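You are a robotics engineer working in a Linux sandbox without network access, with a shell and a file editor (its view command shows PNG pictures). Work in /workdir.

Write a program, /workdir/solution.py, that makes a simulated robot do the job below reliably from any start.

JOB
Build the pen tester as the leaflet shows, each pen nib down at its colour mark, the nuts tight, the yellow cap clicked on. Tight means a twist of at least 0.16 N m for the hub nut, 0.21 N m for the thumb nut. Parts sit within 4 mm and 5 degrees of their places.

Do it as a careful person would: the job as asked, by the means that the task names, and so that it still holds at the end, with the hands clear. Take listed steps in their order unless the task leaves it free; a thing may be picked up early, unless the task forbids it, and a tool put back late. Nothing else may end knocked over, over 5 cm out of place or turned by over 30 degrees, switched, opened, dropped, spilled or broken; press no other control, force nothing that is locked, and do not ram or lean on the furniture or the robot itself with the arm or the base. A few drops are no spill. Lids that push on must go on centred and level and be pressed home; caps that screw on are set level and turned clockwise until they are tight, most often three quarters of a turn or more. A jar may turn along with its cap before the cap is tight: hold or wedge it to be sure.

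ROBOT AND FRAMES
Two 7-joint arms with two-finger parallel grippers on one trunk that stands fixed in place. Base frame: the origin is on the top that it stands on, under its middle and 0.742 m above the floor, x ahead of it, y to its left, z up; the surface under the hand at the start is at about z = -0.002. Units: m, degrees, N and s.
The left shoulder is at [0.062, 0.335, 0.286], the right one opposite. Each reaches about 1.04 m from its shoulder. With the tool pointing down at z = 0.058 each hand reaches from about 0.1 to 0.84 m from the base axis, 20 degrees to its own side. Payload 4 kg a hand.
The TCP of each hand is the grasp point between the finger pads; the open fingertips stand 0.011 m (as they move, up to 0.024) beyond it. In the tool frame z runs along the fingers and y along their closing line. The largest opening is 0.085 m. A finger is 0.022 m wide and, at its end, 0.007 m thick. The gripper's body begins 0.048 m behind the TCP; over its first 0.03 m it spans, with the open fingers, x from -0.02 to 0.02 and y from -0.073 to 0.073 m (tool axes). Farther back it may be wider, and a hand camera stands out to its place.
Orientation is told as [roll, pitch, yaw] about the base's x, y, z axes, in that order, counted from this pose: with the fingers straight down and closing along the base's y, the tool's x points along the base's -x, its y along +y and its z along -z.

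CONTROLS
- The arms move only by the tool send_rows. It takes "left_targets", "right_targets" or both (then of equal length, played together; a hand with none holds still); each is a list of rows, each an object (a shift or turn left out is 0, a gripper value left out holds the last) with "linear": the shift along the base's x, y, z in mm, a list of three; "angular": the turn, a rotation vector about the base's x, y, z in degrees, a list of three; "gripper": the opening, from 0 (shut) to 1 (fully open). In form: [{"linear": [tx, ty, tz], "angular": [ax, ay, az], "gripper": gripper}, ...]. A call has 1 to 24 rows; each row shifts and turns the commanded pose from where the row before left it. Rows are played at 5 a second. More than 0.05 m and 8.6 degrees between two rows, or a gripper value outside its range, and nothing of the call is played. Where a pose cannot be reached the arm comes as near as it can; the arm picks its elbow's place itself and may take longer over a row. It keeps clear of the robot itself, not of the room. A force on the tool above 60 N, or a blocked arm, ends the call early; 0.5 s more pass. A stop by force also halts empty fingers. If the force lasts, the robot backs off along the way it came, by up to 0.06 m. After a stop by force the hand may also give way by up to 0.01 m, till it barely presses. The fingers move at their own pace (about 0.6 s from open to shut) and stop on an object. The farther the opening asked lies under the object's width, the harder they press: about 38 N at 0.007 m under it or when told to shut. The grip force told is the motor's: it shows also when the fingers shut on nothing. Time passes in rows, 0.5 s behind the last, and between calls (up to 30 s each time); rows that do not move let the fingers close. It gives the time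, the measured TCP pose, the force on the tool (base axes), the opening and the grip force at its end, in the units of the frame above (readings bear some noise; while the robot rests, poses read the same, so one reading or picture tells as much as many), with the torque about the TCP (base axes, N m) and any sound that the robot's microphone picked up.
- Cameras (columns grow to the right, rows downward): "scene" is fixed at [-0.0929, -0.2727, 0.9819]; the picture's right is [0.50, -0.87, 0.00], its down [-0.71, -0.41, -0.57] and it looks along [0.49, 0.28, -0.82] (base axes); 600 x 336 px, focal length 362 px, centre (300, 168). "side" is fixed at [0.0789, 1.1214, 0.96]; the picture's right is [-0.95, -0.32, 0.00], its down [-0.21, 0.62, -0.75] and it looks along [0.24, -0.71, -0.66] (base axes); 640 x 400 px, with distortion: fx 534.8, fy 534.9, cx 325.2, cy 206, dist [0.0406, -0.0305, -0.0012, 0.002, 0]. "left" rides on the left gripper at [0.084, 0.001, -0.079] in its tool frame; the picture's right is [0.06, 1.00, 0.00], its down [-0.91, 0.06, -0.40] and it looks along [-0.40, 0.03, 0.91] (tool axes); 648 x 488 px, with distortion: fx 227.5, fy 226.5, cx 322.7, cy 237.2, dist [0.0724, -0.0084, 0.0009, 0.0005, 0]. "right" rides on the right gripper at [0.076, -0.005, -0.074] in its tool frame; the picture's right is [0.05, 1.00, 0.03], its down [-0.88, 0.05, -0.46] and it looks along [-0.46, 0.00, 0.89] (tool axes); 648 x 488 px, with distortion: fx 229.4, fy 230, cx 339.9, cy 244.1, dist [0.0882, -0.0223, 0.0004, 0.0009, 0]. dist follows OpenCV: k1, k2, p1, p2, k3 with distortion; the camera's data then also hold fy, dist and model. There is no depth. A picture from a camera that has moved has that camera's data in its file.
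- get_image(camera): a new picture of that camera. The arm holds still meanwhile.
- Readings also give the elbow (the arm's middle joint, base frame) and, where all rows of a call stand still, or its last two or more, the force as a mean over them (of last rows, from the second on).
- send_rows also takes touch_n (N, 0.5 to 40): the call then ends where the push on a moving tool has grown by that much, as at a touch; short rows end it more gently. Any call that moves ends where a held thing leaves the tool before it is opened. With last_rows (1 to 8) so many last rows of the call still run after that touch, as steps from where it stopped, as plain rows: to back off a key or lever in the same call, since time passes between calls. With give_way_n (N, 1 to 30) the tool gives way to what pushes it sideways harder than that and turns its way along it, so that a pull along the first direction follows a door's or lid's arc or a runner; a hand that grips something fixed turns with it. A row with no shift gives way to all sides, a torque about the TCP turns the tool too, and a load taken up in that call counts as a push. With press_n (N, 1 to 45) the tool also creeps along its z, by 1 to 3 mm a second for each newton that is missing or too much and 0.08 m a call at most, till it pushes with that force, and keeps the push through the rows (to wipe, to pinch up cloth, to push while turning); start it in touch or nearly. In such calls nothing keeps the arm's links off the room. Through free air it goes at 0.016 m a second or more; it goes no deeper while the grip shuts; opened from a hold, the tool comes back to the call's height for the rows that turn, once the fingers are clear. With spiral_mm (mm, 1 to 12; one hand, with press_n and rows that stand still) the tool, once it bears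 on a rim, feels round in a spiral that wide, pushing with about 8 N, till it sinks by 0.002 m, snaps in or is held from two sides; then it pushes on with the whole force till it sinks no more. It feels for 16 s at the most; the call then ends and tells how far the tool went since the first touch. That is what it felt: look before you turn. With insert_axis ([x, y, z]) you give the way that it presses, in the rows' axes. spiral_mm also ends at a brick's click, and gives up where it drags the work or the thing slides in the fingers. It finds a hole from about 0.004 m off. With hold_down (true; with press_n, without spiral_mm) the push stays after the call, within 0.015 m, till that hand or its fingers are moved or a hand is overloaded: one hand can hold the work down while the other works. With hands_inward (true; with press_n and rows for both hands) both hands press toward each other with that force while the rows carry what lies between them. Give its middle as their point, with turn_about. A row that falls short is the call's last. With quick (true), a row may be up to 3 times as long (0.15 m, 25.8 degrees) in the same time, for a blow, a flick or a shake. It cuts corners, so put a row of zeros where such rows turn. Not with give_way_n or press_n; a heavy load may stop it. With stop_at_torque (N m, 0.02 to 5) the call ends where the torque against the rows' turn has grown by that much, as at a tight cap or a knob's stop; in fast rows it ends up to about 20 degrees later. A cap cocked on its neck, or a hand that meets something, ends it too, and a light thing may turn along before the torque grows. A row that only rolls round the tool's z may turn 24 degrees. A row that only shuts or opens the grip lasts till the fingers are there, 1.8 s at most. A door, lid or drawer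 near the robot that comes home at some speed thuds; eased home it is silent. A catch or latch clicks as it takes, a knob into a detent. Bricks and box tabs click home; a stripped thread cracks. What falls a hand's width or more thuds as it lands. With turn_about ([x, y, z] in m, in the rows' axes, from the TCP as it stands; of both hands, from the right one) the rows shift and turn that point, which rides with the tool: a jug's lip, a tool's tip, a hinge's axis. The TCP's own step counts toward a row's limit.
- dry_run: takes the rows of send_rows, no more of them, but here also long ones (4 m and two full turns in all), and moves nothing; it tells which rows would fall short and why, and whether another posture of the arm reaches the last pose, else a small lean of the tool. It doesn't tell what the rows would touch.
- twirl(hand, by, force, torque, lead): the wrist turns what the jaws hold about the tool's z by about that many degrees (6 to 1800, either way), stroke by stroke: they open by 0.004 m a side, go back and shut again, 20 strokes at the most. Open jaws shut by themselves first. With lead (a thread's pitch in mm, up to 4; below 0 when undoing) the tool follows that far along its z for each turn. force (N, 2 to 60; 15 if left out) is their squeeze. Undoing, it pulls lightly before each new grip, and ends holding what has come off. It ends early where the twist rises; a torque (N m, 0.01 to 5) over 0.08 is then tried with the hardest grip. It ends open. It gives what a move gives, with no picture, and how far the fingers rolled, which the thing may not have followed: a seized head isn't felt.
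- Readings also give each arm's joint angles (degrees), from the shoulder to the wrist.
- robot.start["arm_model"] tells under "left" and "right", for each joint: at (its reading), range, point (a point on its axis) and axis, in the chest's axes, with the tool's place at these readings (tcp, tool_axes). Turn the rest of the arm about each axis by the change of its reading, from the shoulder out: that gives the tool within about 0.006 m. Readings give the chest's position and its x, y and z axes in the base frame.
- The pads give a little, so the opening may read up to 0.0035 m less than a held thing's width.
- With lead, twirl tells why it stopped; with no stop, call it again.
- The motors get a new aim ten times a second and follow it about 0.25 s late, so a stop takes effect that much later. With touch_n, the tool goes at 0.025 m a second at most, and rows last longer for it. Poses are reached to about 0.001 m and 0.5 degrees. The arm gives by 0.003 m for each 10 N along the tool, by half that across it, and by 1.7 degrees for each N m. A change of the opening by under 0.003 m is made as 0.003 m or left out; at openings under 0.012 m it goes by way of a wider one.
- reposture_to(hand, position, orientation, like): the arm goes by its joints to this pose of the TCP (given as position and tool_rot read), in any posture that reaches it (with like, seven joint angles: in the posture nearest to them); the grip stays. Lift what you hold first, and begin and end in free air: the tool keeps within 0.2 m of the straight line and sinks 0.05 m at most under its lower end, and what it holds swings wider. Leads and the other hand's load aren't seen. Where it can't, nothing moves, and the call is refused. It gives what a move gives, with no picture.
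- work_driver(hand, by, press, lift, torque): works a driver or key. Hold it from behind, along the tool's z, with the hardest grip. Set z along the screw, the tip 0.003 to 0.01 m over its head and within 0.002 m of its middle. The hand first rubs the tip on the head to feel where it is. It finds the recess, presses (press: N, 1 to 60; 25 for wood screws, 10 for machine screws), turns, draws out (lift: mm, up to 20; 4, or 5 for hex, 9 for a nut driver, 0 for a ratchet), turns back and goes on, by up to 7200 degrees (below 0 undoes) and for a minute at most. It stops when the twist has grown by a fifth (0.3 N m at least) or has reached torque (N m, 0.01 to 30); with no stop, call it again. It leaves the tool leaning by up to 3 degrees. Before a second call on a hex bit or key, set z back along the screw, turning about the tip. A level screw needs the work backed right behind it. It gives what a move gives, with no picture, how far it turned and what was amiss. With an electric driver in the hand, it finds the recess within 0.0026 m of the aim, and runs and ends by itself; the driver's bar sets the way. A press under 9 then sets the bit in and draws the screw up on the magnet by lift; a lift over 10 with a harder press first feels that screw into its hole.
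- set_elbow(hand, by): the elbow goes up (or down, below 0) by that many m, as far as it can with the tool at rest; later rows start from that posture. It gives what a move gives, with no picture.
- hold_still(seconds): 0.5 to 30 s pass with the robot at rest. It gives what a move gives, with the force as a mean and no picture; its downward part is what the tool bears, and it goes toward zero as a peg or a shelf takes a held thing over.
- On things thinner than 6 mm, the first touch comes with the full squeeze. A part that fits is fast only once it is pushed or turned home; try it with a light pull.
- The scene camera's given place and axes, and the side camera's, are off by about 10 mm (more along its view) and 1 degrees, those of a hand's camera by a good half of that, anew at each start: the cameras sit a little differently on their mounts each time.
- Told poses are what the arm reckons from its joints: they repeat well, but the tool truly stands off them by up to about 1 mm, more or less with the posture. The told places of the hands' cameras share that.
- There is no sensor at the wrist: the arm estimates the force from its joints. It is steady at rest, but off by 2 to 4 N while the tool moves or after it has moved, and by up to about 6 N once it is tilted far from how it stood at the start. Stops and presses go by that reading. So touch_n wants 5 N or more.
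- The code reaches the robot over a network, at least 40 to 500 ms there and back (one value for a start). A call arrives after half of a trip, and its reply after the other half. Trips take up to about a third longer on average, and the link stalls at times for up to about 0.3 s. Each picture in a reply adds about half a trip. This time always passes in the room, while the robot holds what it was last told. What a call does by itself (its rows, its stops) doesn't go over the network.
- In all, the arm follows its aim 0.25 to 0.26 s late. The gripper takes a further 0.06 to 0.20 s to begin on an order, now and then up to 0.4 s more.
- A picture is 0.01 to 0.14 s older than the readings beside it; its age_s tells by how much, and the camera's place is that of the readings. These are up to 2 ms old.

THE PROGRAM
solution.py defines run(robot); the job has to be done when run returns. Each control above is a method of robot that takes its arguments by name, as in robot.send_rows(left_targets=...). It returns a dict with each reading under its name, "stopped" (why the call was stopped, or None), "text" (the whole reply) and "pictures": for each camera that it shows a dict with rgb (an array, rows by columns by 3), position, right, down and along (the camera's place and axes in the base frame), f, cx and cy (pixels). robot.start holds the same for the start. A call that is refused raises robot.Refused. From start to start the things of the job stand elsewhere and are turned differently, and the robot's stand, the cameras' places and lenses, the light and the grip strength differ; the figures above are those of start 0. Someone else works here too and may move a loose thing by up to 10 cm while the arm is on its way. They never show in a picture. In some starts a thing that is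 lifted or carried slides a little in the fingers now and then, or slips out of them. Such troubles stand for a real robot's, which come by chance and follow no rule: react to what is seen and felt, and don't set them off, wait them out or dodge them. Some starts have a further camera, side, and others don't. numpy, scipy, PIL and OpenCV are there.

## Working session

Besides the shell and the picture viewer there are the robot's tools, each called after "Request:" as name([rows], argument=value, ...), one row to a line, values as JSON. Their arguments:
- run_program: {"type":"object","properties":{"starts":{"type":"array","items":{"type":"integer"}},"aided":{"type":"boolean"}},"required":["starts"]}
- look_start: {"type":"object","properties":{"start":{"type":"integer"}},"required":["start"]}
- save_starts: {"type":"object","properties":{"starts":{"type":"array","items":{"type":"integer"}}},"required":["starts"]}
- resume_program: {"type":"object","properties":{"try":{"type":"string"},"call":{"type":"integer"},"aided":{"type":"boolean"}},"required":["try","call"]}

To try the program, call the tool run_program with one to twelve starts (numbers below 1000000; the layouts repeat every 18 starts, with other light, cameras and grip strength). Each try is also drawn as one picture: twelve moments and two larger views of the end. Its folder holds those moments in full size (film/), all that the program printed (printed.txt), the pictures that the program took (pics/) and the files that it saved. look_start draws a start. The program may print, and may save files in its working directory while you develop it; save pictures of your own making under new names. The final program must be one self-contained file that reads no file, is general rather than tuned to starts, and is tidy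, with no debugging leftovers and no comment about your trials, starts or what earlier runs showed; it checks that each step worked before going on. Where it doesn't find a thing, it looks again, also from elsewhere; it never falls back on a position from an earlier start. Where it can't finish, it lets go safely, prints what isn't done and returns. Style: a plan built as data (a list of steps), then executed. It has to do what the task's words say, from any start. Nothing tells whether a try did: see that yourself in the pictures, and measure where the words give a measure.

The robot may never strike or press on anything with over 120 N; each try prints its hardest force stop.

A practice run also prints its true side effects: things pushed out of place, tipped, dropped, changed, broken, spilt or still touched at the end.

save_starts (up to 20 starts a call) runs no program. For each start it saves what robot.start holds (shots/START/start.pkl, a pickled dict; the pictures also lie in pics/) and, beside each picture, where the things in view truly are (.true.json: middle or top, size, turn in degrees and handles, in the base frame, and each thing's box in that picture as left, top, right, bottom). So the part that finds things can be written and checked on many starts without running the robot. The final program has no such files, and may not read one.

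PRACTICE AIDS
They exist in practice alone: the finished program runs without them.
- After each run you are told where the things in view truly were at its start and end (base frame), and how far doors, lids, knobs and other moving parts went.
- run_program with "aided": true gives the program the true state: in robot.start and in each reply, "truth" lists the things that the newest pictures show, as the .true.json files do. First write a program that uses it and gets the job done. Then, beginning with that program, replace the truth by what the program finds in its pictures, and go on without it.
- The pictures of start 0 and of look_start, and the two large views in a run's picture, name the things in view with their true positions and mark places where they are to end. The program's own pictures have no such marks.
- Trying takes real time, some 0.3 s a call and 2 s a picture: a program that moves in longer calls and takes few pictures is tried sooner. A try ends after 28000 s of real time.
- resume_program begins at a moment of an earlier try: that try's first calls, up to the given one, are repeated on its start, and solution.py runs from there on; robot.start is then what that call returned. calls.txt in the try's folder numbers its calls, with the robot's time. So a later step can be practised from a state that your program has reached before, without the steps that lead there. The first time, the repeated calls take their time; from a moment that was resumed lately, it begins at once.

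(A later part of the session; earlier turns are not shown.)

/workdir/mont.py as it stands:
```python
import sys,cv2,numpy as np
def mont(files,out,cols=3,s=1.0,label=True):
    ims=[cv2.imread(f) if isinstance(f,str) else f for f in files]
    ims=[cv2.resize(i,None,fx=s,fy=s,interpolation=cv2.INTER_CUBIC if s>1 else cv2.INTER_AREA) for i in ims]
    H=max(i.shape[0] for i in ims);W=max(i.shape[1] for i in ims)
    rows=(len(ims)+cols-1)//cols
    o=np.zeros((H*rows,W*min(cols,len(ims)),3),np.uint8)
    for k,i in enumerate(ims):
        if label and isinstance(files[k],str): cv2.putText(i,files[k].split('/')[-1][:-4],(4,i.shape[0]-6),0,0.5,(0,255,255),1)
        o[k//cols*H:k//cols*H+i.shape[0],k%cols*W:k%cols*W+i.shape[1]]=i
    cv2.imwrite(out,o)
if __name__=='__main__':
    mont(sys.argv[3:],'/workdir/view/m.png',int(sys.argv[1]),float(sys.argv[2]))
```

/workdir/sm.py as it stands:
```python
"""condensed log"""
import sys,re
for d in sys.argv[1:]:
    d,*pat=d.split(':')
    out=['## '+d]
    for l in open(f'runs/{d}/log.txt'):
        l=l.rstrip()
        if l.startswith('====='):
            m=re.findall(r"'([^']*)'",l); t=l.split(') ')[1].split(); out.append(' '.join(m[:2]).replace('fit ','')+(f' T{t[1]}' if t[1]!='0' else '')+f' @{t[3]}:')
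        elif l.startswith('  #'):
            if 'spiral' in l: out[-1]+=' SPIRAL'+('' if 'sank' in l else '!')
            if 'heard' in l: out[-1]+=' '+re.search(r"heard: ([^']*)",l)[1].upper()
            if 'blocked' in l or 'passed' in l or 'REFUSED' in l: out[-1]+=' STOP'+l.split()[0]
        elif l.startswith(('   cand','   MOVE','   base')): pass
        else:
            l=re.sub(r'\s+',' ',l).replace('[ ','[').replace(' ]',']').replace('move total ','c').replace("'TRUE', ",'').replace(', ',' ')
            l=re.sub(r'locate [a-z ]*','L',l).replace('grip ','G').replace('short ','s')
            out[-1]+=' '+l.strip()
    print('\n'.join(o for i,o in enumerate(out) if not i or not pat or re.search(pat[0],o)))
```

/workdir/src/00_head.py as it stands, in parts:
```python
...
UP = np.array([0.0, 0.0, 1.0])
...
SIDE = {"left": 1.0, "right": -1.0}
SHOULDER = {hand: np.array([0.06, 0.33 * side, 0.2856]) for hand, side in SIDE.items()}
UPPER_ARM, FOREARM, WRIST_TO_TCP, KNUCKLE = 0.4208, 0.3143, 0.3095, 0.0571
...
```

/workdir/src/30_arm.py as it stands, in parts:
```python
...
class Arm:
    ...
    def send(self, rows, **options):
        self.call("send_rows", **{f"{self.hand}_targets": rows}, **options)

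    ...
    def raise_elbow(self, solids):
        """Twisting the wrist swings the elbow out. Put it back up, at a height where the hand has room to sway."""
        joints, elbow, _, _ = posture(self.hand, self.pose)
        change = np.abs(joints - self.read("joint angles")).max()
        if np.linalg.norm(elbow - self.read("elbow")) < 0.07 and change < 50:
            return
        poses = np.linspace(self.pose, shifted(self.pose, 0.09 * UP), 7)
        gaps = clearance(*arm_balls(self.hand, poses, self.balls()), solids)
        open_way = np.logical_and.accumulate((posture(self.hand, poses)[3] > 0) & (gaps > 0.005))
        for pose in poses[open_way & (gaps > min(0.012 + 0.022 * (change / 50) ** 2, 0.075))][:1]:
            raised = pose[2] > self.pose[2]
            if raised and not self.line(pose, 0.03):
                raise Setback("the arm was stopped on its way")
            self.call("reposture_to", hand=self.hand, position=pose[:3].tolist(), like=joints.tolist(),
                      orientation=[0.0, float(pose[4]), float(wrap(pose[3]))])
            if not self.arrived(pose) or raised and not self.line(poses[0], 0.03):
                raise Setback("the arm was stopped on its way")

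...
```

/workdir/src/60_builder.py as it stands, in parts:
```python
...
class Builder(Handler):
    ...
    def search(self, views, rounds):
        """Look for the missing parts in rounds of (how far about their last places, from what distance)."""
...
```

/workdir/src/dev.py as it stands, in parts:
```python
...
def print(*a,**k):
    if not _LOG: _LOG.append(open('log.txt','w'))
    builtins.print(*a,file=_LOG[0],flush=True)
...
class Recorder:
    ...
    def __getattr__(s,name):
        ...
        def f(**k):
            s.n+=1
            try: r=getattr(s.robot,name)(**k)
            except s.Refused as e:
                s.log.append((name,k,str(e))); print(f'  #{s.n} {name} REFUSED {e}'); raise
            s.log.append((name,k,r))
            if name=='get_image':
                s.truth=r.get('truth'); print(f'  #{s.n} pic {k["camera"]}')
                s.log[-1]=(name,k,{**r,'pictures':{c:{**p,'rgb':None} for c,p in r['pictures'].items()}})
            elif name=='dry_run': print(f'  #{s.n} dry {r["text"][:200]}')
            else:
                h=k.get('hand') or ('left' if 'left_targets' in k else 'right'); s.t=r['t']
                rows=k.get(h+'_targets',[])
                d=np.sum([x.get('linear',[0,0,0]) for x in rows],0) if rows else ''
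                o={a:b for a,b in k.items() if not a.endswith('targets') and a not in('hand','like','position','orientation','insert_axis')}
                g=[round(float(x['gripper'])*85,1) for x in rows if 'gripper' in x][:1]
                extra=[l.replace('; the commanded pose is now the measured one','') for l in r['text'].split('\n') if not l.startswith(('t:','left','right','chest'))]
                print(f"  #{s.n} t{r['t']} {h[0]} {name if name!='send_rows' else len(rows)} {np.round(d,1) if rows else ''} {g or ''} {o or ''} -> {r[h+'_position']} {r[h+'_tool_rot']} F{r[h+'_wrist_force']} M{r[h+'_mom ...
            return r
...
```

Request:
run_program(starts=[3,33,34], aided=true)

```text
start 3: the program ran to its end; ended at 4318 s after 1689 calls; force stops 0; side effects: none; picture: runs/014_start3/film.png
truly, at the start (base frame, m): drive wheel middle [0.324, 0.025, 0.01], turned -153.0 degrees; thrust bearing middle [0.39, -0.021, 0.003], turned -128.0 degrees; test plate middle [0.229, 0.521, 0.009], turned 43.0 degrees; pillar middle [0.448, 0.015, 0.037], turned 69.0 degrees; pillar middle [0.288, 0.063, 0.037], turned 157.0 degrees; pen bridge middle [0.168, 0.008, 0.003], turned -94.0 degrees; guide bush middle [0.497, 0.674, 0.015], turned -78.0 degrees; test pen middle [0.458, 0.57, 0.076], turned -92.0 degrees; pen weight middle [0.163, 0.213, 0.009], turned 79.0 degrees; guide bush middle [0.306, 0.804, 0.015], turned -106.0 degrees; test pen middle [0.455, 0.511, 0.076], turned -92.0 degrees; pen weight middle [-0.002, 0.104, 0.009], turned 150.0 degrees; guide bush middle [0.306, -0.228, 0.015], turned 48.0 degrees; test pen middle [0.46, 0.629, 0.076], turned -92.0 degrees; pen weight middle [0.055, 0.6, 0.009], turned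 101.0 degrees; shaft cap middle [0.476, 0.191, 0.005], turned 130.0 degrees
truly, at the end (base frame, m): drive wheel middle [0.248, 0.166, 0.048], turned -95.0 degrees; thrust bearing middle [0.327, 0.256, 0.041], turned -90.0 degrees; test plate middle [0.327, 0.255, 0.06], turned -32.0 degrees; pillar middle [0.321, 0.122, 0.075], turned 61.0 degrees; pillar middle [0.333, 0.391, 0.075], turned -167.0 degrees; pen bridge middle [0.317, 0.257, 0.135], turned -97.0 degrees; guide bush middle [0.497, 0.674, 0.015], turned -78.0 degrees; test pen middle [0.458, 0.57, 0.076], turned -92.0 degrees; pen weight middle [0.163, 0.213, 0.009], turned 79.0 degrees; guide bush middle [0.306, 0.804, 0.015], turned -106.0 degrees; test pen middle [0.455, 0.511, 0.076], turned -92.0 degrees; pen weight middle [-0.002, 0.104, 0.009], turned 150.0 degrees; guide bush middle [0.306, -0.228, 0.015], turned 48.0 degrees; test pen middle [0.46, 0.629, 0.076], turned -92.0 degrees; pen weight middle [0.055, 0.6, 0.009], turned 101.0 degrees; shaft cap middle [0.248, 0.166, 0.072], turned 114.0 degrees
#109 fit bearing at the spindle: the bearing slipped out of the fingers
#303 fit pillar at the left stud: the pillar slipped out of the fingers
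#374 fit bridge at the spindle: the bridge did not go down to its place
#376 fit bridge at the spindle: the bridge slipped out of the fingers
#582 fit bridge at the spindle: the bridge was not found
#810 fit bridge at the spindle: the bridge was not found
#1026 fit bridge at the spindle: the bridge was not found
#1245 fit bridge at the spindle: the bridge was not found
#1449 fit bridge at the spindle: the bridge was not found
#1687 fit bridge at the spindle: the bridge was not found
real 3144 cpu 771

start 33: the program ran to its end; ended at 7057 s after 5707 calls; force stops 0; side effects: none; picture: runs/014_start33/film.png
truly, at the start (base frame, m): drive wheel middle [0.186, -0.061, 0.009], turned 85.0 degrees; thrust bearing middle [0.268, -0.446, 0.002], turned 77.0 degrees; test plate middle [0.231, 0.153, 0.008], turned -76.0 degrees; pillar middle [0.401, -0.337, 0.031], turned -42.0 degrees; pillar middle [0.3, -0.392, 0.031], turned 109.0 degrees; pen bridge middle [0.04, -0.528, 0.002], turned -136.0 degrees; guide bush middle [0.409, -0.435, 0.012], turned -115.0 degrees; test pen middle [0.452, 0.085, 0.065], turned -98.0 degrees; pen weight middle [0.385, 0.251, 0.008], turned -154.0 degrees; guide bush middle [0.155, -0.515, 0.012], turned -127.0 degrees; test pen middle [0.445, 0.034, 0.065], turned -98.0 degrees; pen weight middle [0.408, -0.259, 0.008], turned 41.0 degrees; guide bush middle [0.332, 0.272, 0.012], turned 4.0 degrees; test pen middle [0.46, 0.135, 0.065], turned -98.0 degrees; pen weight middle [0.327, -0.747, 0.008], turned -163.0 degrees; shaft cap middle [0.139, -0.307, 0.004], turned 49.0 degrees
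truly, at the end (base frame, m): drive wheel middle [0.215, -0.284, 0.041], turned 46.0 degrees; thrust bearing middle [0.292, -0.215, 0.035], turned 174.0 degrees; test plate middle [0.291, -0.214, 0.051], turned -99.0 degrees; pillar middle [0.308, -0.1, 0.064], turned -36.0 degrees; pillar middle [0.275, -0.329, 0.064], turned -83.0 degrees; pen bridge middle [0.291, -0.214, 0.104], turned -98.0 degrees; guide bush middle [0.283, -0.268, 0.103], turned -111.0 degrees; test pen middle [0.452, 0.085, 0.065], turned -98.0 degrees; pen weight middle [0.385, 0.251, 0.008], turned -154.0 degrees; guide bush middle [0.296, -0.177, 0.103], turned -91.0 degrees; test pen middle [0.296, -0.177, 0.11], turned -136.0 degrees; pen weight middle [0.408, -0.259, 0.008], turned 41.0 degrees; guide bush middle [0.301, -0.142, 0.103], turned -34.0 degrees; test pen middle [0.283, -0.268, 0.11], turned -166.0 degrees; pen weight middle [0.327, -0.747, 0.008], turned -163.0 degrees; shaft cap middle [0.216, -0.284, 0.062], turned 113.0 degrees
#447 tighten hub nut at the spindle: the hub nut did not get tight
#781 tighten hub nut at the spindle: the hub nut did not get tight
#1100 tighten hub nut at the spindle: the hub nut did not get tight
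#1325 fit pillar at the right stud: the pillar slipped out of the fingers
#1797 fit bush at the blue mark: the bush is no longer where it was
#1880 fit blue pen at the blue mark: the blue pen does not sit at its place
#2065 fit blue pen at the blue mark: the blue pen was not found
#2259 fit blue pen at the blue mark: the blue pen was not found
#2441 fit blue pen at the blue mark: the blue pen was not found
#2623 fit blue pen at the blue mark: the blue pen was not found
#2932 fit blue pen at the blue mark: the blue pen was not found
#3247 fit blue pen at the blue mark: the blue pen was not found
#3557 fit blue pen at the blue mark: the blue pen was not found
#3558 withdraw: the arm was stopped on its way (None)
#3865 withdraw: the arm was stopped on its way (None)
#4172 withdraw: the arm was stopped on its way (None)
#4479 withdraw: the arm was stopped on its way (None)
#4786 withdraw: the arm was stopped on its way (None)
#5093 withdraw: the arm was stopped on its way (None)
#5400 withdraw: the arm was stopped on its way (None)
#5707 withdraw: the arm was stopped on its way (None)
real 4926 cpu 733

start 34: the program ran to its end; ended at 655 s after 245 calls; force stops 0; side effects: none; picture: runs/014_start34/film.png
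truly, at the start (base frame, m): drive wheel middle [0.36, 0.43, 0.006], turned 51.0 degrees; thrust bearing middle [0.135, -0.048, -0.001], turned -10.0 degrees; test plate middle [0.504, 0.65, 0.005], turned 104.0 degrees; pillar middle [0.145, -0.266, 0.03], turned 141.0 degrees; pillar middle [0.334, 0.0, 0.03], turned 13.0 degrees; pen bridge middle [-0.034, 0.107, -0.001], turned 50.0 degrees; guide bush middle [0.073, 0.057, 0.006], turned -125.0 degrees; test pen middle [0.635, 0.296, 0.065], turned -137.0 degrees; pen weight middle [0.24, -0.041, 0.005], turned 163.0 degrees; guide bush middle [0.631, 0.419, 0.01], turned 108.0 degrees; test pen middle [0.595, 0.259, 0.065], turned -137.0 degrees; pen weight middle [0.702, 0.279, 0.005], turned 149.0 degrees; guide bush middle [0.176, -0.089, 0.01], turned -150.0 degrees; test pen middle [0.674, 0.333, 0.065], turned -137.0 degrees; pen weight middle [0.204, 0.248, 0.005], turned 55.0 degrees; shaft cap middle [-0.024, -0.109, 0.001], turned 75.0 degrees
truly, at the end (base frame, m): drive wheel middle [0.214, 0.154, 0.04], turned 4.0 degrees; thrust bearing middle [0.322, 0.162, 0.033], turned 19.0 degrees; test plate middle [0.322, 0.162, 0.051], turned 73.0 degrees; pillar middle [0.145, -0.266, 0.03], turned 141.0 degrees; pillar middle [0.334, 0.0, 0.03], turned 13.0 degrees; pen bridge middle [-0.034, 0.107, -0.001], turned 50.0 degrees; guide bush middle [0.073, 0.057, 0.006], turned -125.0 degrees; test pen middle [0.635, 0.296, 0.065], turned -137.0 degrees; pen weight middle [0.24, -0.041, 0.005], turned 163.0 degrees; guide bush middle [0.631, 0.419, 0.01], turned 108.0 degrees; test pen middle [0.595, 0.259, 0.065], turned -137.0 degrees; pen weight middle [0.702, 0.279, 0.005], turned 149.0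 degrees; guide bush middle [0.176, -0.089, 0.01], turned -150.0 degrees; test pen middle [0.674, 0.333, 0.065], turned -137.0 degrees; pen weight middle [0.204, 0.248, 0.005], turned 55.0 degrees; shaft cap middle [0.214, 0.155, 0.063], turned 75.0 degrees
#236 fit hub nut at the spindle: the arm was stopped on its way (None)
#237 fit hub nut at the spindle: the arm was stopped on its way (None)
#238 fit hub nut at the spindle: the arm was stopped on its way (None)
#239 fit hub nut at the spindle: the arm was stopped on its way (None)
#240 fit hub nut at the spindle: the arm was stopped on its way (None)
#241 fit hub nut at the spindle: the arm was stopped on its way (None)
#242 fit hub nut at the spindle: the arm was stopped on its way (None)
#243 fit hub nut at the spindle: the arm was stopped on its way (None)
real 560 cpu 190
```

```bash
cd /workdir; python3 sm.py '014_start3:cap|nut|pillar|bridge (T[12]|@)' '014_start33:cap|nut|pillar|bridge|mark|bush|pen (@|T1)' | cut -c1-330; sed -n '/#23[3-6] /p' runs/014_start34/log.txt | cut -c1-330; grep -A1 "MOVE" runs/014_start34/log.txt | tail -2 | cut -c1-300
```

```text
## 014_start3
cap @185: c28.7 L[-0.2 1.1 -0.] 0.54 L[-0.1 -0.3 -0.] 0.49 L[-0.6 1.3 -0.] 0.46 G[0.4 -0. -0.5] 0.8 ([0.3 0.3 -1.4] 0) G[-0.8 0. 0.] 0.4 ([-0.4 0.3 -1.4] 0) s0.5 L[-0.9 0.5 -3.4] 0.51
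click cap @209: L[0.1 -0.2 0.] 0.59 L[0.1 0.1 0.1] 0.49 SNAP L[0.5 -0.5 1.1] 0.39
hub nut @222: c26.8 L[0.5 -0.3 0.] 0.54 L[-0.2 0.7 0.] 0.49 L[-0.2 -0.2 -0.] 0.36 G[-0.6 0. -0.7] 3.9 G[-0.3 0. -0.8] 4.0 s0.2 L[0. 0.3 0.9] 0.57
tighten hub nut @240: L[0. -0.9 0.] 0.63 L[0. 0.1 -0.5] 0.57 L[-0.4 0.9 0.3] 0.59
pillar @289: c36.4 L[-0.6 0.5 -0.] 0.69 L[0.2 -0.2 -0.] 0.51 fit pillar at the left stud: the pillar slipped out of the fingers
pillar T1 @303: c35.3 L[-0.4 -0.1 -0.] 0.76 L[-0. 0.1 -0.] 0.78 L[0.3 -1.2 -0.] 0.32 G[-0.5 -0. 0.5] -0.0 ([0.6 -0.5 -0.5] 1) G[-0.4 0. 0.3] 0.2 ([0.6 -0.3 -0.8] 0) s-0.4 L[-0. -0.1 0.1] 0.54
pillar @340: c32.7 L[-0.4 -0.4 -0.] 0.5 L[-0.2 0.2 -0.] 0.82 L[-1.2 0.3 -0.] 0.42 G[0.8 -0. -0.4] -0.0 ([-0.0 -0.2 -1.0] 0) G[0.6 0. -0.2] 0.1 ([-0.4 0.5 -0.8] 0) s-0.7 L[-0.1 0.2 0.5] 0.6
bridge @359: c29.1 L[-0.1 -0.2 -0.] 0.64 L[-0.3 0.7 0.] 0.6 L[-0.6 0.4 0.] 0.58 G[-0.3 -0. 7.3] -0.5 ([-1.3 -0.2 7.2] 0) G[-0.2 -0. 6.4] -0.4 ([-0.4 0.4 5.9] 0) s6.1 SPIRAL! s5.7 fit bridge at the spindle: the bridge did not go down to its place
bridge T1 @374: fit bridge at the spindle: the bridge slipped out of the fingers
bridge T2 @376: fit bridge at the spindle: the bridge was not found
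withdraw @1687: Not done: fit bridge at the spindle; fit thumb nut at the left stud; tighten thumb nut at the left stud; fit thumb nut at the right stud; tighten thumb nut at the right stud; read marks; fit bush at the green mark; fit bush at the blue mark; fit bush at the red mark; fit green pen at the green mark; fit blue pen 
## 014_start33
cap @157: c44.7 L[-0.6 -0.9 -0.] 0.5 L[0. 0.1 -0.] 0.53 L[0.1 -0.6 -0.] 0.37 G[-4.6 0. 0.2] 1.0 ([0.7 0.1 -0.5] 0) G[-4.8 0. 0.3] 1.0 ([-0.3 0.5 -0.5] 0) s0.4 L[-0.5 0.5 -4.4] 0.48
click cap @180: L[-0.4 0.3 0.] 0.58 L[0.1 -0. 0.4] 0.58 L[-1. -0.7 0.5] 0.48
hub nut @193: c31.7 L[0.1 -0.4 0.] 0.55 L[-0.1 -0.1 -0.] 0.59 L[-0.2 0.6 0.] 0.29 G[-0.1 -0. -0.4] 0.8 G[-1. -0. 0.9] 0.2 s-0.1 L[0.7 -0.7 -0.4] 0.65
tighten hub nut @215: L[-1. 0.1 0.] 0.71 L[-0.2 -0.1 0.4] 0.67 tighten hub nut at the spindle: the hub nut did not get tight
tighten hub nut T1 @447: L[-1. -0.1 -0.] 0.63 L[-0.3 0. -5.1] 0.68 tighten hub nut at the spindle: the hub nut did not get tight
tighten hub nut T2 @781: L[-1.1 0. -0.] 0.65 L[-0.3 0.1 -5.2] 0.7 tighten hub nut at the spindle: the hub nut did not get tight
tighten hub nut T3 @1100: L[-1.2 0.5 -0.] 0.62 L[-0.4 0. -6.8] 0.68 L[0.3 -1.3 -0.7] 0.66
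pillar @1294: c35.2 L[1.6 0.2 -0.] 0.71 L[-0.5 0.4 0.] 0.46 L[-0.6 -1. -0.] 0.5 G[1. -0. -1.] 0.8 ([-0.2 -0.6 -0.7] 1) G[1.3 -0. -1.2] 1.0 ([-0.5 0.3 -0.4] 0) s-0.2 L[0.6 0.3 -0.6] 0.63
pillar @1316: c41.7 L[0.3 -1.1 0.] 0.48 L[-0.6 0.4 -0.] 0.84 THUD, THUD fit pillar at the right stud: the pillar slipped out of the fingers
pillar T1 @1325: c90.9 L[-0.1 -0.7 -0.] 0.51 L[-0. 0.2 0.] 0.42 G[-0.5 0. 0.9] 0.8 ([-0.1 0.2 0.2] 90) s-0.1 c55.0 L[1.1 -1.1 -0.] 0.48 L[0.7 0. -0.] 0.39 L[0. -0.7 0.] 0.41 G[-0.4 -0. 1.4] 0.4 ([0.3 -0.5 0.3] 30) G[-0.8 0. 1.7] 0.4 ([-0.5 0.3 0.2] 0) s0.3 L[0.1 0.3 -0.2] 0.5
bridge @1377: c45.5 L[-0.2 0.9 -0.] 0.55 L[-0.1 0.3 0.] 0.5 L[-0. 0. -0.] -0.0 G[0.8 0. 6.3] -0.0 ([0.5 0.5 5.3] 10) G[1. 0. 6.6] 0.4 ([1.1 -0.5 5.7] 0) s14.1 SPIRAL s4.6 L[-0.2 -0.1 -0.6] 0.46
thumb nut @1397: c27.8 L[-0.9 -0.1 0.] 0.53 L[0.6 -0.2 -0.] 0.43 L[-1.3 -1.4 0.] 0.59 G[-0.2 -0. 0.9] -0.4 G[-0.3 0. 0.8] -0.4 s-0.8 L[-0.2 -0.1 -0.4] 0.52
tighten thumb nut @1416: L[1.4 0.3 0.] 0.56 L[-0. -0. 0.5] 0.47 L[-0.2 1.2 0.5] 0.46
thumb nut @1635: c30.5 L[0. -0.4 0.] 0.52 L[-0.6 0.1 -0.] 0.55 L[0.5 -0.1 0.] 0.49 G[-0.4 -0. 0.3] -0.0 G[-0.9 0. 0.3] -0.3 s4.4 SPIRAL s-0.8 L[0.5 -0.2 -0.5] 0.46
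tighten thumb nut @1656: L[-0.5 -0.3 0.] 0.46 L[0.1 0. 0.9] 0.44 L[0.5 1.4 0.5] 0.46
read_marks @1770: marks [[0.0 0.0 1.0] [0.0 1.0 0.0] [1.0 0.0 0.0]] [array([-0.84 1.01 0.52] dtype=float32) array([-0.64 -0.25 -1.13] dtype=float32) array([-0.85 -0.83 -0.24] dtype=float32)]
bush @1773: c29.3 L[0.4 0.7 0.] 0.66 L[0.5 -0.2 0.] 0.5 L[1.2 0.9 0.] 0.5 G[0. 0. -0.3] 0.3 ([-0.5 0.4 -0.5] 0) G[0. 0. -0.5] 0.4 ([-1.2 -0.1 -0.2] 0) s-0.6 L[-0.4 -0. -0.4] 0.65
bush @1791: c35.9 L[-0.9 -0.4 0.] 0.64 L[0. 0. 0.] 0.0 fit bush at the blue mark: the bush is no longer where it was
bush T1 @1797: c38.1 L[-0.6 -0.5 0.] 0.57 L[0.3 -0.4 0.] 0.68 L[-0.2 -1.2 -0.] 0.5 G[0.2 0. -0.6] 0.8 ([0.1 0.1 -0.4] 1) G[0.2 -0. -0.6] 0.7 ([0.1 -0.2 -0.4] 1) s-0.7 L[-0.4 0. -1.] 0.61
bush @1825: c26.8 L[-0.6 -0.8 0.] 0.64 L[0.2 0.1 0.] 0.63 L[0.1 0.4 -0.] 0.47 G[0. -0. -0.1] 0.3 ([-0.4 -0.1 -0.5] 0) G[0.1 -0. -0.5] 1.1 ([-0.6 0.3 -0.6] 0) s20.7 SPIRAL s-0.3 L[-0.7 -1.1 -0.1] 0.63
green pen @1844: c30.7 L[0.2 -1.2 -0.] 0.43 L[0.3 0.4 -0.] 0.31 L[-0.9 -0.5 0.] 0.7 G[-1.3 0. -6.] 1.2 ([-1.4 -0.0 -1.1] 1) G[-1.6 -0. -2.1] 0.5 ([-1.4 0.2 -0.7] 1) s-1.8 L[-0.5 -1. -2.2] 0.52
blue pen @1862: c29.6 L[-0.6 -1.7 -0.] 0.52 L[0.7 -1.6 -0.] 0.31 L[-0.3 0.8 0.] 0.69 G[4.5 0. -6.] -3.0 ([-2.0 0.1 -1.3] 1) G[3.2 0. -4.] -2.6 ([-1.8 -0.0 -1.0] 1) s-1.5 L[-0.8 0.4 -4.8] 0.46 fit blue pen at the blue mark: the blue pen does not sit at its place
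blue pen T1 @1880: fit blue pen at the blue mark: the blue pen was not found
blue pen T2 @2065: fit blue pen at the blue mark: the blue pen was not found
blue pen T3 @2259: fit blue pen at the blue mark: the blue pen was not found
blue pen T4 @2441: fit blue pen at the blue mark: the blue pen was not found
blue pen T5 @2623: fit blue pen at the blue mark: the blue pen was not found
blue pen T6 @2932: fit blue pen at the blue mark: the blue pen was not found
blue pen T7 @3247: STOP#3489 fit blue pen at the blue mark: the blue pen was not found
withdraw T7 @5400: STOP#5438 STOP#5462 STOP#5667 STOP#5695 withdraw: the arm was stopped on its way (None) Not done: fit blue pen at the blue mark; fit red pen at the red mark; fit weight at the green mark; fit weight at the blue mark; fit weight at the red mark
  #233 t623.3 r 24 [ -58.2 -516.2  241.7]   -> [0.2295, -0.392, 0.3784] [-0.3, -12.0, -75.9] F[0.7, 0.3, 0.8] M0.1 w0.0276 g0.0 q[-119, 28, -148, 110, 26, 98, 75] 
  #234 t627.2 r 16 [-207.3 -154.4   -8.7]   -> [0.0222, -0.547, 0.3689] [-0.6, -0.1, 173.5] F[0.3, 1.2, -0.1] M-0.08 w0.0276 g0.1 q[-166, 45, -132, 105, 32, 107, 28] 
  #235 t633.8 l 24 [ 368.5 -228.3    0. ] [44.9]  -> [0.4929, 0.3435, 0.37] [-0.1, 0.1, 123.2] F[0.3, -0.6, 1.1] M0.19 w0.0449 g0.1 q[131, -36, 92, 77, 37, 98, 26] 
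  #236 t636.5 l 24 [-180.7 -558.5 -101.5]   -> [0.506, 0.0801, 0.3703] [-0.2, 0.1, 66.2] F[-1.1, -0.7, -0.1] M0.09 w0.0449 g0.1 q[176, -46, 95, 60, 48, 107, 54] 
   MOVE left [ 0.2525 -0.2153  0.0206 60.      0.    ] 0 [  0.3213   0.1624   0.0966 133.2267   0.    ] 0
  #243 t646.4 l 20 [-215.3 -225.9 -307.3] [44.9]  -> [0.5044, 0.0763, 0.3719] [0.0, 1.1, 67.0] F[0.3, -0.1, 1.8] M0.03 w0.0449 g0.0 q[176, -46, 96, 59, 47, 106, 54] 
```

```bash
cd /workdir && cat > cl.sh <<'E'
#!/bin/bash
# cl.sh run from to : compact calls
awk -v a=$2 -v b=$3 '/^  #/{n=substr($1,2)+0} n>=a&&n<=b' runs/$1/log.txt | grep -v " pic " | sed -E "s/ +/ /g; s/, / /g; s/stopped in row/STOP/; s/\((left|right) hand\): //; s/ t[0-9.]+ / /; s/\[0\.? 0\.? 0\.?\] //" | cut -c1-${4:-230}
E
chmod +x cl.sh; ./cl.sh 014_start34 226 233 | sed -E 's/ F\[.*q\[/ q[/'; grep -n "^  #[0-9]* t[0-9.]* [lr] " runs/014_start34/log.txt | awk '{h=$4} h!=p{print last} {p=h; last=$0}' | tail -n 4 | sed -E 's/ F\[.*q\[/ q[/; s/ +/ /g' | cut -c1-200;  ./cl.sh 014_start33 3485 3490 300| sed -E 's/ M.*q\[/ q[/'; grep -c "blocked" runs/014_start33/log.txt runs/014_start3/log.txt;  grep -o "blocked ([^)]*)" runs/014_start33/log.txt | sort | uniq -c; ./cl.sh 014_start33 218 262 | sed -E 's/ q\[[^]]*\]//; s/ F\[/ [/; s/the torque grew.*//; s/\{.*\}//' | grep -v "g0\.[0-9]" | head -22
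```

```text
 #226 r 5 {'press_n': 15} -> [0.2128 0.1551 0.0847] [0.2 0.5 -22.8] q[-94 -43 -152 91 -25 52 108] 
 #227 r 5 {'press_n': 24} -> [0.2134 0.1549 0.0772] [0.1 0.4 -22.9] q[-94 -44 -152 91 -25 51 108] 
 #228 r 1 [27.6] -> [0.2131 0.1545 0.0771] [0.1 0.4 -22.8] q[-94 -44 -152 91 -25 51 108] 
 #229 r 4 [ 0.3 -0.1 40. ] -> [0.2136 0.1549 0.107] [0.1 0.4 -22.8] q[-93 -42 -151 90 -24 55 107] 
 #231 r 4 [ 73.7 -31. 30. ] -> [0.2875 0.1231 0.137] [-0.3 0.5 -22.8] q[-102 -39 -150 87 -22 60 115] 
 locate cap [-0.2 0.8 1.1] 0.45
===== Step(action='fit' part='hub nut' place='spindle') try 0 call 232
 move total 28.8
 MOVE left [ 0.2525 -0.2153 0.0206 0. 0. ] 0 [ 0.3213 0.1624 0.0966 -1.7733 0. ] 0
 #233 r 24 [ -58.2 -516.2 241.7] -> [0.2295 -0.392 0.3784] [-0.3 -12.0 -75.9] q[-119 28 -148 110 26 98 75] 
167: #124 t360.1 l 14 [-122.2 361.2 -64.8] -> [0.1247, 0.5705, 0.3699] [-0.3, -0.2, -48.1] q[-52, -10, 19, 103, 3, 86, -62] 
215: #157 t469.1 r 16 [-267.7 -257.7 26.1] -> [0.0172, -0.5765, 0.3705] [0.0, 0.4, -20.2] q[-166, 43, -126, 101, 34, 105, -160] 
305: #217 t578.3 l 23 [-27.5 351.5 211.5] -> [0.1251, 0.5714, 0.3696] [0.0, 0.0, -101.7] q[12, -27, 54, 104, 21, 92, -38] 
328: #234 t627.2 r 16 [-207.3 -154.4 -8.7] -> [0.0222, -0.547, 0.3689] [-0.6, -0.1, 173.5] q[-166, 45, -132, 105, 32, 107, 28] 
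 #3485 l 24 [-140.4 544.6 0. ] -> [0.3697 0.0139 0.378] [3.7 -1.5 -150.4] F[-1.1 0.0 -2.3] q[176 -38 89 77 38 97 -108] 
 #3486 l 21 [ 183.6 374.2 -175.1] [85.0] -> [0.3697 0.0139 0.378] [3.7 -1.5 -150.4] F[-1.1 0.0 -2.3] q[176 -38 89 77 38 97 -108] 
 #3487 l 21 [-194.6 -244.5 -94.4] [85.0] -> [0.3697 0.0139 0.378] [3.7 -1.5 -150.4] F[-1.1 0.0 -2.3] q[176 -38 89 77 38 97 -108] 
 #3488 l 24 [-140.4 544.6 0. ] -> [0.3697 0.0139 0.378] [3.7 -1.5 -150.4] F[-1.1 -0.1 -2.3] q[176 -38 89 77 38 97 -108] 
 #3489 send_rows REFUSED row 1 steps farther than a row can; nothing moved
 #3490 l 24 [-140.4 544.6 0. ] -> [0.3697 0.0139 0.378] [3.7 -1.5 -150.4] F[-1.1 -0.1 -2.2] q[176 -38 89 77 38 97 -108] 
runs/014_start33/log.txt:0
runs/014_start3/log.txt:0
 locate hub nut [-1. 0.1 0. ] 0.71
 locate hub nut [-0.2 -0.1 0.4] 0.67
 #225 l 1 [25.0] -> [0.2912 -0.2147 0.0957] [0.1 0.1 -126.8] [-1.1 -0.2 -1.3] M-0.07 w0.0287 g21.1 
 #226 l 24 [ 0. 0. -0.8]  -> [0.2912 -0.2146 0.0951] [0.0 -0.1 -6.8] [-0.4 -0.5 -1.2] M0.0 w0.0287 g21.4 
 #229 l 1 [25.0] -> [0.2911 -0.2148 0.0955] [0.2 -0.1 -126.9] [-0.4 0.9 -0.9] M-0.17 w0.0287 g20.6 
 #230 l 24 [ 0. 0. -0.9]  -> [0.291 -0.2146 0.0953] [0.1 0.0 -171.4] [-0.9 0.9 -1.5] M-0.2 w0.0287 g21.1 ['STOP 5 
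 #233 l 1 [0.0] -> [0.291 -0.2148 0.0954] [0.2 -0.1 -127.0] [0.9 0.5 -0.9] M-0.05 w0.0296 g21.7 
 #234 l 1 -> [0.291 -0.2148 0.0954] [0.2 -0.1 -130.0] [-0.5 0.5 -1.0] M-0.11 w0.0296 g21.6 
 #235 l 1 -> [0.291 -0.2148 0.0954] [0.2 0.0 -132.8] [-0.3 0.7 -0.7] M-0.01 w0.0296 g22.1 
 #236 l 1 -> [0.291 -0.2148 0.0954] [0.2 -0.1 -135.8] [-1.1 0.7 -1.0] M-0.07 w0.0296 g22.2 
 #237 l 1 -> [0.291 -0.2148 0.0954] [0.2 -0.1 -138.8] [0.1 -0.6 0.0] M0.06 w0.0296 g21.6 
 #238 l 1 -> [0.291 -0.2148 0.0953] [0.2 -0.1 -142.0] [-0.8 0.2 -0.5] M-0.13 w0.0296 g21.6 
 #239 l 1 -> [0.291 -0.2148 0.0953] [0.2 0.0 -145.0] [-0.2 -0.2 -1.1] M-0.09 w0.0296 g21.6 
 #240 l 1 -> [0.291 -0.2147 0.0953] [0.2 0.0 -147.7] [0.3 0.5 -0.7] M0.08 w0.0296 g21.7 
 #241 l 1 -> [0.291 -0.2147 0.0953] [0.2 0.0 -150.7] [0.0 -0.4 -1.7] M-0.12 w0.0296 g21.8 
 #242 l 1 -> [0.2909 -0.2147 0.0953] [0.2 0.0 -153.9] [-0.8 -0.2 -1.3] M0.13 w0.0296 g21.5 
 #243 l 1 -> [0.2909 -0.2147 0.0953] [0.2 0.0 -156.9] [-0.8 1.0 -1.3] M-0.06 w0.0296 g21.5 
 #244 l 1 -> [0.2909 -0.2147 0.0953] [0.2 0.0 -159.7] [0.0 0.7 -1.3] M-0.03 w0.0296 g21.7 
 #245 l 1 -> [0.2909 -0.2147 0.0953] [0.2 0.0 -162.9] [-0.6 0.4 -0.1] M0.15 w0.0296 g21.5 
 #246 l 1 -> [0.2909 -0.2146 0.0953] [0.2 0.0 -165.8] [-0.8 0.4 -1.1] M-0.23 w0.0296 g21.5 
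 #247 l 1 -> [0.2909 -0.2146 0.0953] [0.2 0.0 -168.8] [-0.5 -0.1 -0.5] M-0.03 w0.0296 g21.8 
 #248 l 1 -> [0.2909 -0.2146 0.0952] [0.2 0.0 -171.9] [-0.1 -0.1 -1.3] M0.03 w0.0296 g21.8 
```

```bash
cd /workdir && cat > tq.py <<'E'
import sys,re
for d in sys.argv[1:]:
    on=False; out=[]
    for l in open(f'runs/{d}/log.txt'):
        if l.startswith('====='):
            on='tighten' in l
            if on: out.append(d+' '+re.findall(r"'([^']*)'",l)[1]+':')
        m=re.match(r'  #\d+ t\S+ \w (\d+) (.*)-> .* M(\S+) w(\S+) g(\S+)',l)
        if on and m and float(m[5])>2:
            if '[0 0 0]' in m[2]: out[-1]+=f' |g{float(m[5]):.0f}'
            elif 'torque' in m[2]: r=re.search(r'row (\d+)',l); out[-1]+=' S'+(r[1]+'!' if r else '')
            else: out[-1]+=f' {float(m[3])*100:.0f}'
    for o in out: print(re.sub(r'( \|g\d+ S(?= ))+',lambda m:f' {m[0].count("S")}x{m[0].split()[0]}',o)[:700])
E
python3 tq.py 014_start3 014_start33 | sed -n '1,2p;6,7p'
```

```text
014_start3 hub nut: 7x|g16 |g17 S24! |g43 29 22 13 43 80
014_start33 hub nut: 1x|g21 |g21 S5! |g22 -11 -1 -7 6 -13 -9 8 -12 13 -6 -3 15 -23 -3 3 S 5x|g21 |g21 S18! |g22 18 20 10 23 18 36 40 35 38 34 14 13 -6 8 10 S2! |g22 -4 4 0 0 28 42 35 25 19 7 12 14 5 9 26 S |g21 14 12 4 -1 21 22 42 38 26 17 7 19 4 -8 30 S |g22 15 7 8 3 10 48 29 24 16 21 18 24 22 3 18 S2! |g22 18 4 17 11 7 39 22 27 24 27 10 27 13 -1 10 S2! |g21 24 19 8 0 22 35 23 26 34 24 18 2 7 2 14 S12! |g22 17 11 5 2 15 29 40 25 15 32 39 20 22 1 21 S2! |g22 20 12 11 -7 5 39 34 12 20 13 17 -9 17 1 19 S2! |g22 22 16 25 -6 15 39 32 18 22 20 22 13 5 15 13 S2!
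014_start33 thumb nut: |g21 S3! |g21 7 6 8 21 7 1 11 10 13 28 16 16 16 -2 10 S |g21 S3! |g22 14 18 4 1 -2 15 10 -3 8 12 7 3 10 7 4 S 4x|g21 |g21 S7! |g22 4 2 4 10 10 9 15 9 3 10 11 17 13 2 -1 S18! |g22 16 14 9 18 2 7 11 11 10 4 13 25 40 28 15 S18! |g22 35 22 19 17 15 26 29 25 15 24 15 20 37 20 31 S3! |g22 32 22 27 23 10 18 34 41 41 38 34 38 22 17 20 S2! |g22 22 5 11 5 3 20 33 53 34 35 23 19 25 30 10 S2! |g22 39 26 25 23 10 18 34 30 20 23 30 23 23 16 2 S3! |g22 21 24 19 3 -8 19 27 32 26 34 24 29 20 14 17 S3! |g22 46 22 36 25 5 26 45
014_start33 thumb nut: 2x|g21 |g20 S18! |g21 7 4 4 17 11 7 5 15 20 15 8 9 11 17 15 S 1x|g21 |g22 S5! |g22 8 8 2 8 7 1 3 -14 0 13 1 16 18 10 -4 S10! |g21 21 29 21 21 18 7 14 21 12 7 1 -5 3 6 3 S 1x|g21 |g22 20 18 30 20 23 21 24 19 9 7 8 -1 5 20 14 S9! |g22 47 43
```

```bash
cd /workdir && cat > t3.py <<'E'
from lib import *
log=pickle.load(open('runs/014_start33/log.pkl','rb'))
A=[];B=[]
for i in range(225,1770):
    n,k,r=log[i]
    if n!='send_rows' or log[i-1][0]!='send_rows': continue
    h='left' if 'left_targets' in k else 'right'; rows=k[h+'_targets']
    if len(rows)==1 and 'linear' not in rows[0]:
        (A if r[h+'_finger_force']>2 else B).append((log[i-1][2][h+'_moment'][2],r[h+'_moment'][2]))
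A=np.array(A);print(len(A),A.std(0),np.corrcoef(A.T)[0,1],(A[:,1]-A[:,0]).std(),A.mean(0)); print(A[:12].T)
B=np.array(B);print(len(B),B.std(0),B.mean(0))
# idle arm
M=np.array([log[i][2]['right_moment'][2] for i in range(230,440) if log[i][0]=='send_rows']); print('idle',M.mean(),M.std(),M[:10])
for d,a,b in (('014_start34',140,217),):
  for l in open(f'runs/{d}/log.txt'):
    if l.startswith('  #') and ' r ' in l[:22] and a<int(l.split()[0][1:])<b or 'reposture' in l and 100<int(l.split()[0][1:]): print(' '.join(l.split()[:4]),l[l.index('->'):l.index(' F[')],l[l.index(' q['):].split(']')[0])
E
python3 t3.py
```

```text
100 [0.1061 0.1086] 0.7599128326488742 0.0744489086555337 [-0.0033  0.0023]
[[-0.06 -0.1  -0.03 -0.08 -0.18 -0.09 -0.06  0.07 -0.15 -0.05 -0.17 -0.06]
 [-0.07 -0.17 -0.05 -0.03 -0.11 -0.1  -0.09  0.06 -0.06 -0.07  0.03 -0.04]]
103 [0.1715 0.0978] [0.0419 0.0018]
idle -0.033190476190476194 0.012103203226612005 [-0.04 -0.03 -0.03 -0.05 -0.03 -0.04 -0.02 -0.04 -0.04 -0.03]
#142 t438.4 r 8 -> [0.1353, -0.0482, 0.0189] [-0.1, 0.5, 104.9]  q[-93, -35, -158, 135, -44, 17, -101
#143 t440.2 r 1 -> [0.1351, -0.0481, 0.0192] [-0.1, 0.4, 104.9]  q[-93, -35, -158, 135, -44, 17, -101
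#145 t441.6 r 2 -> [0.1351, -0.0488, 0.0315] [-0.1, 0.4, 104.9]  q[-90, -33, -154, 134, -42, 20, -103
#146 t445.6 r 16 -> [0.2665, 0.2212, 0.1179] [0.0, 0.2, 133.1]  q[-98, -50, -148, 69, -26, 67, -97
#148 t447.5 r 4 -> [0.3217, 0.1622, 0.1131] [-0.1, 0.3, 133.1]  q[-103, -47, -148, 78, -26, 62, -88
#150 t451.8 r 17 -> [0.322, 0.1626, 0.0534] [-0.1, 0.4, 133.1]  q[-104, -52, -149, 80, -28, 56, -86
#151 t453.3 r 1 -> [0.322, 0.1626, 0.0533] [-0.1, 0.4, 133.1]  q[-104, -52, -149, 80, -28, 56, -86
#152 t454.8 r 4 -> [0.3206, 0.1627, 0.0915] [-0.1, 0.4, 133.1]  q[-103, -49, -147, 79, -28, 60, -87
#154 t456.6 r 4 -> [0.2667, 0.2206, 0.0963] [0.0, 0.6, 133.1]  q[-97, -52, -148, 70, -27, 65, -97
#156 t464.3 r 24 -> [0.2843, -0.3187, 0.3439] [0.1, 0.7, 38.9]  q[-111, 18, -130, 108, 14, 84, -163
#157 t469.1 r 16 -> [0.0172, -0.5765, 0.3705] [0.0, 0.4, -20.2]  q[-166, 43, -126, 101, 34, 105, -160
#199 t549.9 l reposture_to -> [-0.0313, -0.1016, 0.0939] [-0.3, -9.9, 135.0]  q[96, 37, -1, 98, -9, 51, -46
```

```bash
cd /workdir && for d in 013_start18 013_start35 014_start34; do grep -o " g[0-9.]* " runs/$d/log.txt | sort -t g -k2 -n | tail -1; done; cat > t3.py <<'E'
from lib import *
log=pickle.load(open('runs/014_start33/log.pkl','rb'))
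run=[]
for i in [*range(225,330),*range(1416,1770)]:
    n,k,r=log[i]
    if n!='send_rows': continue
    h='left' if 'left_targets' in k else 'right'; rows=k[h+'_targets']
    if len(rows)==1 and 'linear' in rows[0] and r[h+'_finger_force']>2: run.append([*r[h+'_wrist_force'],*r[h+'_moment'],r[h+'_grip_width']*1000,r[h+'_position'][2]*1000])
    elif run:
        run=np.array(run); print(i,h[0],run.mean(0).round(2)[[0,1,2,5,7]],'open',log[i-len(run)-2][2][h+'_moment'][2],'w',' '.join(f'{(x-run[:,6].min())*10:.0f}' for x in run[:,6])); run=[]
def fk(hand,q,s3):
    q=np.array(q)*[-SIDE[hand],1,s3*SIDE[hand],1,SIDE[hand],1,SIDE[hand]]
    a=Rotation.from_euler('ZY',q[:2],degrees=True); b=a*Rotation.from_euler('ZY',q[2:4],degrees=True); c=b*Rotation.from_euler('ZYZ',q[4:],degrees=True)
    return SHOULDER[hand]+UPPER_ARM*a.apply(UP)+FOREARM*b.apply(UP)+WRIST_TO_TCP*c.apply(UP)
for i in (0,3485):
    r=log[i][2]
    for h in SIDE: print(r[h+'_joint angles'],[(fk(h,r[h+'_joint angles'],s)-r[h+'_position']).round(3) for s in (1,-1)])
E
python3 t3.py
```

```text
 g30.2 
 g20.4 
 g23.4 
249 l [-0.41  0.23 -0.91 -0.03 95.32] open -0.03 w 0 0 0 0 0 0 0 0 0 0 0 0 0 0 0
292 l [-0.37  0.51 -1.03  0.21 89.81] open -0.05 w 0 0 0 0 0 0 6 6 9 9 9 9 6 6 0
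311 l [ 0.07  0.05 -1.06  0.15 89.29] open -0.17 w 9 9 6 6 0 0 6 9 9 9 9 9 6 6 0
1417 r [ 1.68 -0.77 -0.41  0.16 89.59] open 0.07 w 9 9 6 6 0 0 6 9 9 9 9 9 6 6 0
1443 r [  0.95  -1.02  -0.07   0.11 143.76] open 0.04 w 0 0 0 0 0 0 0 0 0 0 0 0 0 0 0
1466 r [  0.48   0.47  -0.49   0.07 143.35] open 0.09 w 0 0 0 0 0 0 0 0 0 0 0 0 0 0 0
1505 r [  0.94  -0.03  -0.61   0.08 139.61] open 0.19 w 0 0 0 0 0 0 0 0 0 0 0 0 0 0 0
1524 r [  1.17  -0.6   -0.73   0.15 138.76] open 0.0 w 0 0 0 0 0 0 0 0 0 0 0 0 0 0 0
1543 r [  1.07  -1.21  -0.18   0.23 138.55] open 0.18 w 8 8 8 8 6 0 6 6 8 8 8 8 8 8 6
1562 r [  0.47  -0.83   0.02   0.28 138.37] open -0.01 w 8 8 8 8 6 0 6 6 8 8 8 8 8 8 6
1581 r [  0.75  -0.84   0.11   0.22 138.01] open 0.05 w 8 8 8 8 6 0 6 6 8 8 8 8 8 8 6
1600 r [  0.89  -1.07   0.31   0.23 137.59] open 0.02 w 8 8 8 8 6 0 6 6 8 8 8 8 8 8 6
1619 r [  0.49  -1.62   0.43   0.2  137.48] open 0.06 w 8 8 8 8 6 0 6 6 8 8 8 8 8 8 6
1630 r [  0.23   0.    -0.14   0.29 137.23] open 0.14 w 8 8 8 8 6 0 6
1691 r [ -0.64  -0.59  -0.29   0.11 140.65] open 0.04 w 0 0 0 0 0 0 0 0 0 0 0 0 0 0 0
1718 r [ -0.13  -0.6   -0.31   0.05 139.08] open 0.22 w 0 0 0 0 0 0 0 0 0 0 0 0 0 0 0
1737 r [  0.13  -0.23  -0.08   0.12 138.54] open 0.24 w 0 0 0 0 0 0 0 0 0 0 0 0 0 0 0
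1760 r [  0.61  -0.66  -0.91   0.16 136.78] open 0.13 w 6 6 6 6 6 6 0 0 0 0 0 0 0 0 0
1766 r [  1.25  -1.3   -0.1    0.45 135.5 ] open 0.05 w 0 0
[35.5, 42.4, 0.0, 39.2, 0.0, 98.4, 144.4] [array([ 0.001,  0.001, -0.   ]), array([ 0.001,  0.001, -0.   ])]
[-63.4, 21.9, 7.2, 80.0, -2.7, 78.2, -109.3] [array([-0.002,  0.001,  0.001]), array([0.092, 0.051, 0.002])]
[175.5, -37.6, 88.6, 77.2, 38.2, 97.0, -108.4] [array([ 0.01 ,  0.012, -0.008]), array([-0.341,  0.633,  0.224])]
[-73.7, -8.8, 1.3, 102.8, 0.2, 85.8, -34.6] [array([-0.001, -0.   , -0.   ]), array([ 0.01 ,  0.003, -0.   ])]
```

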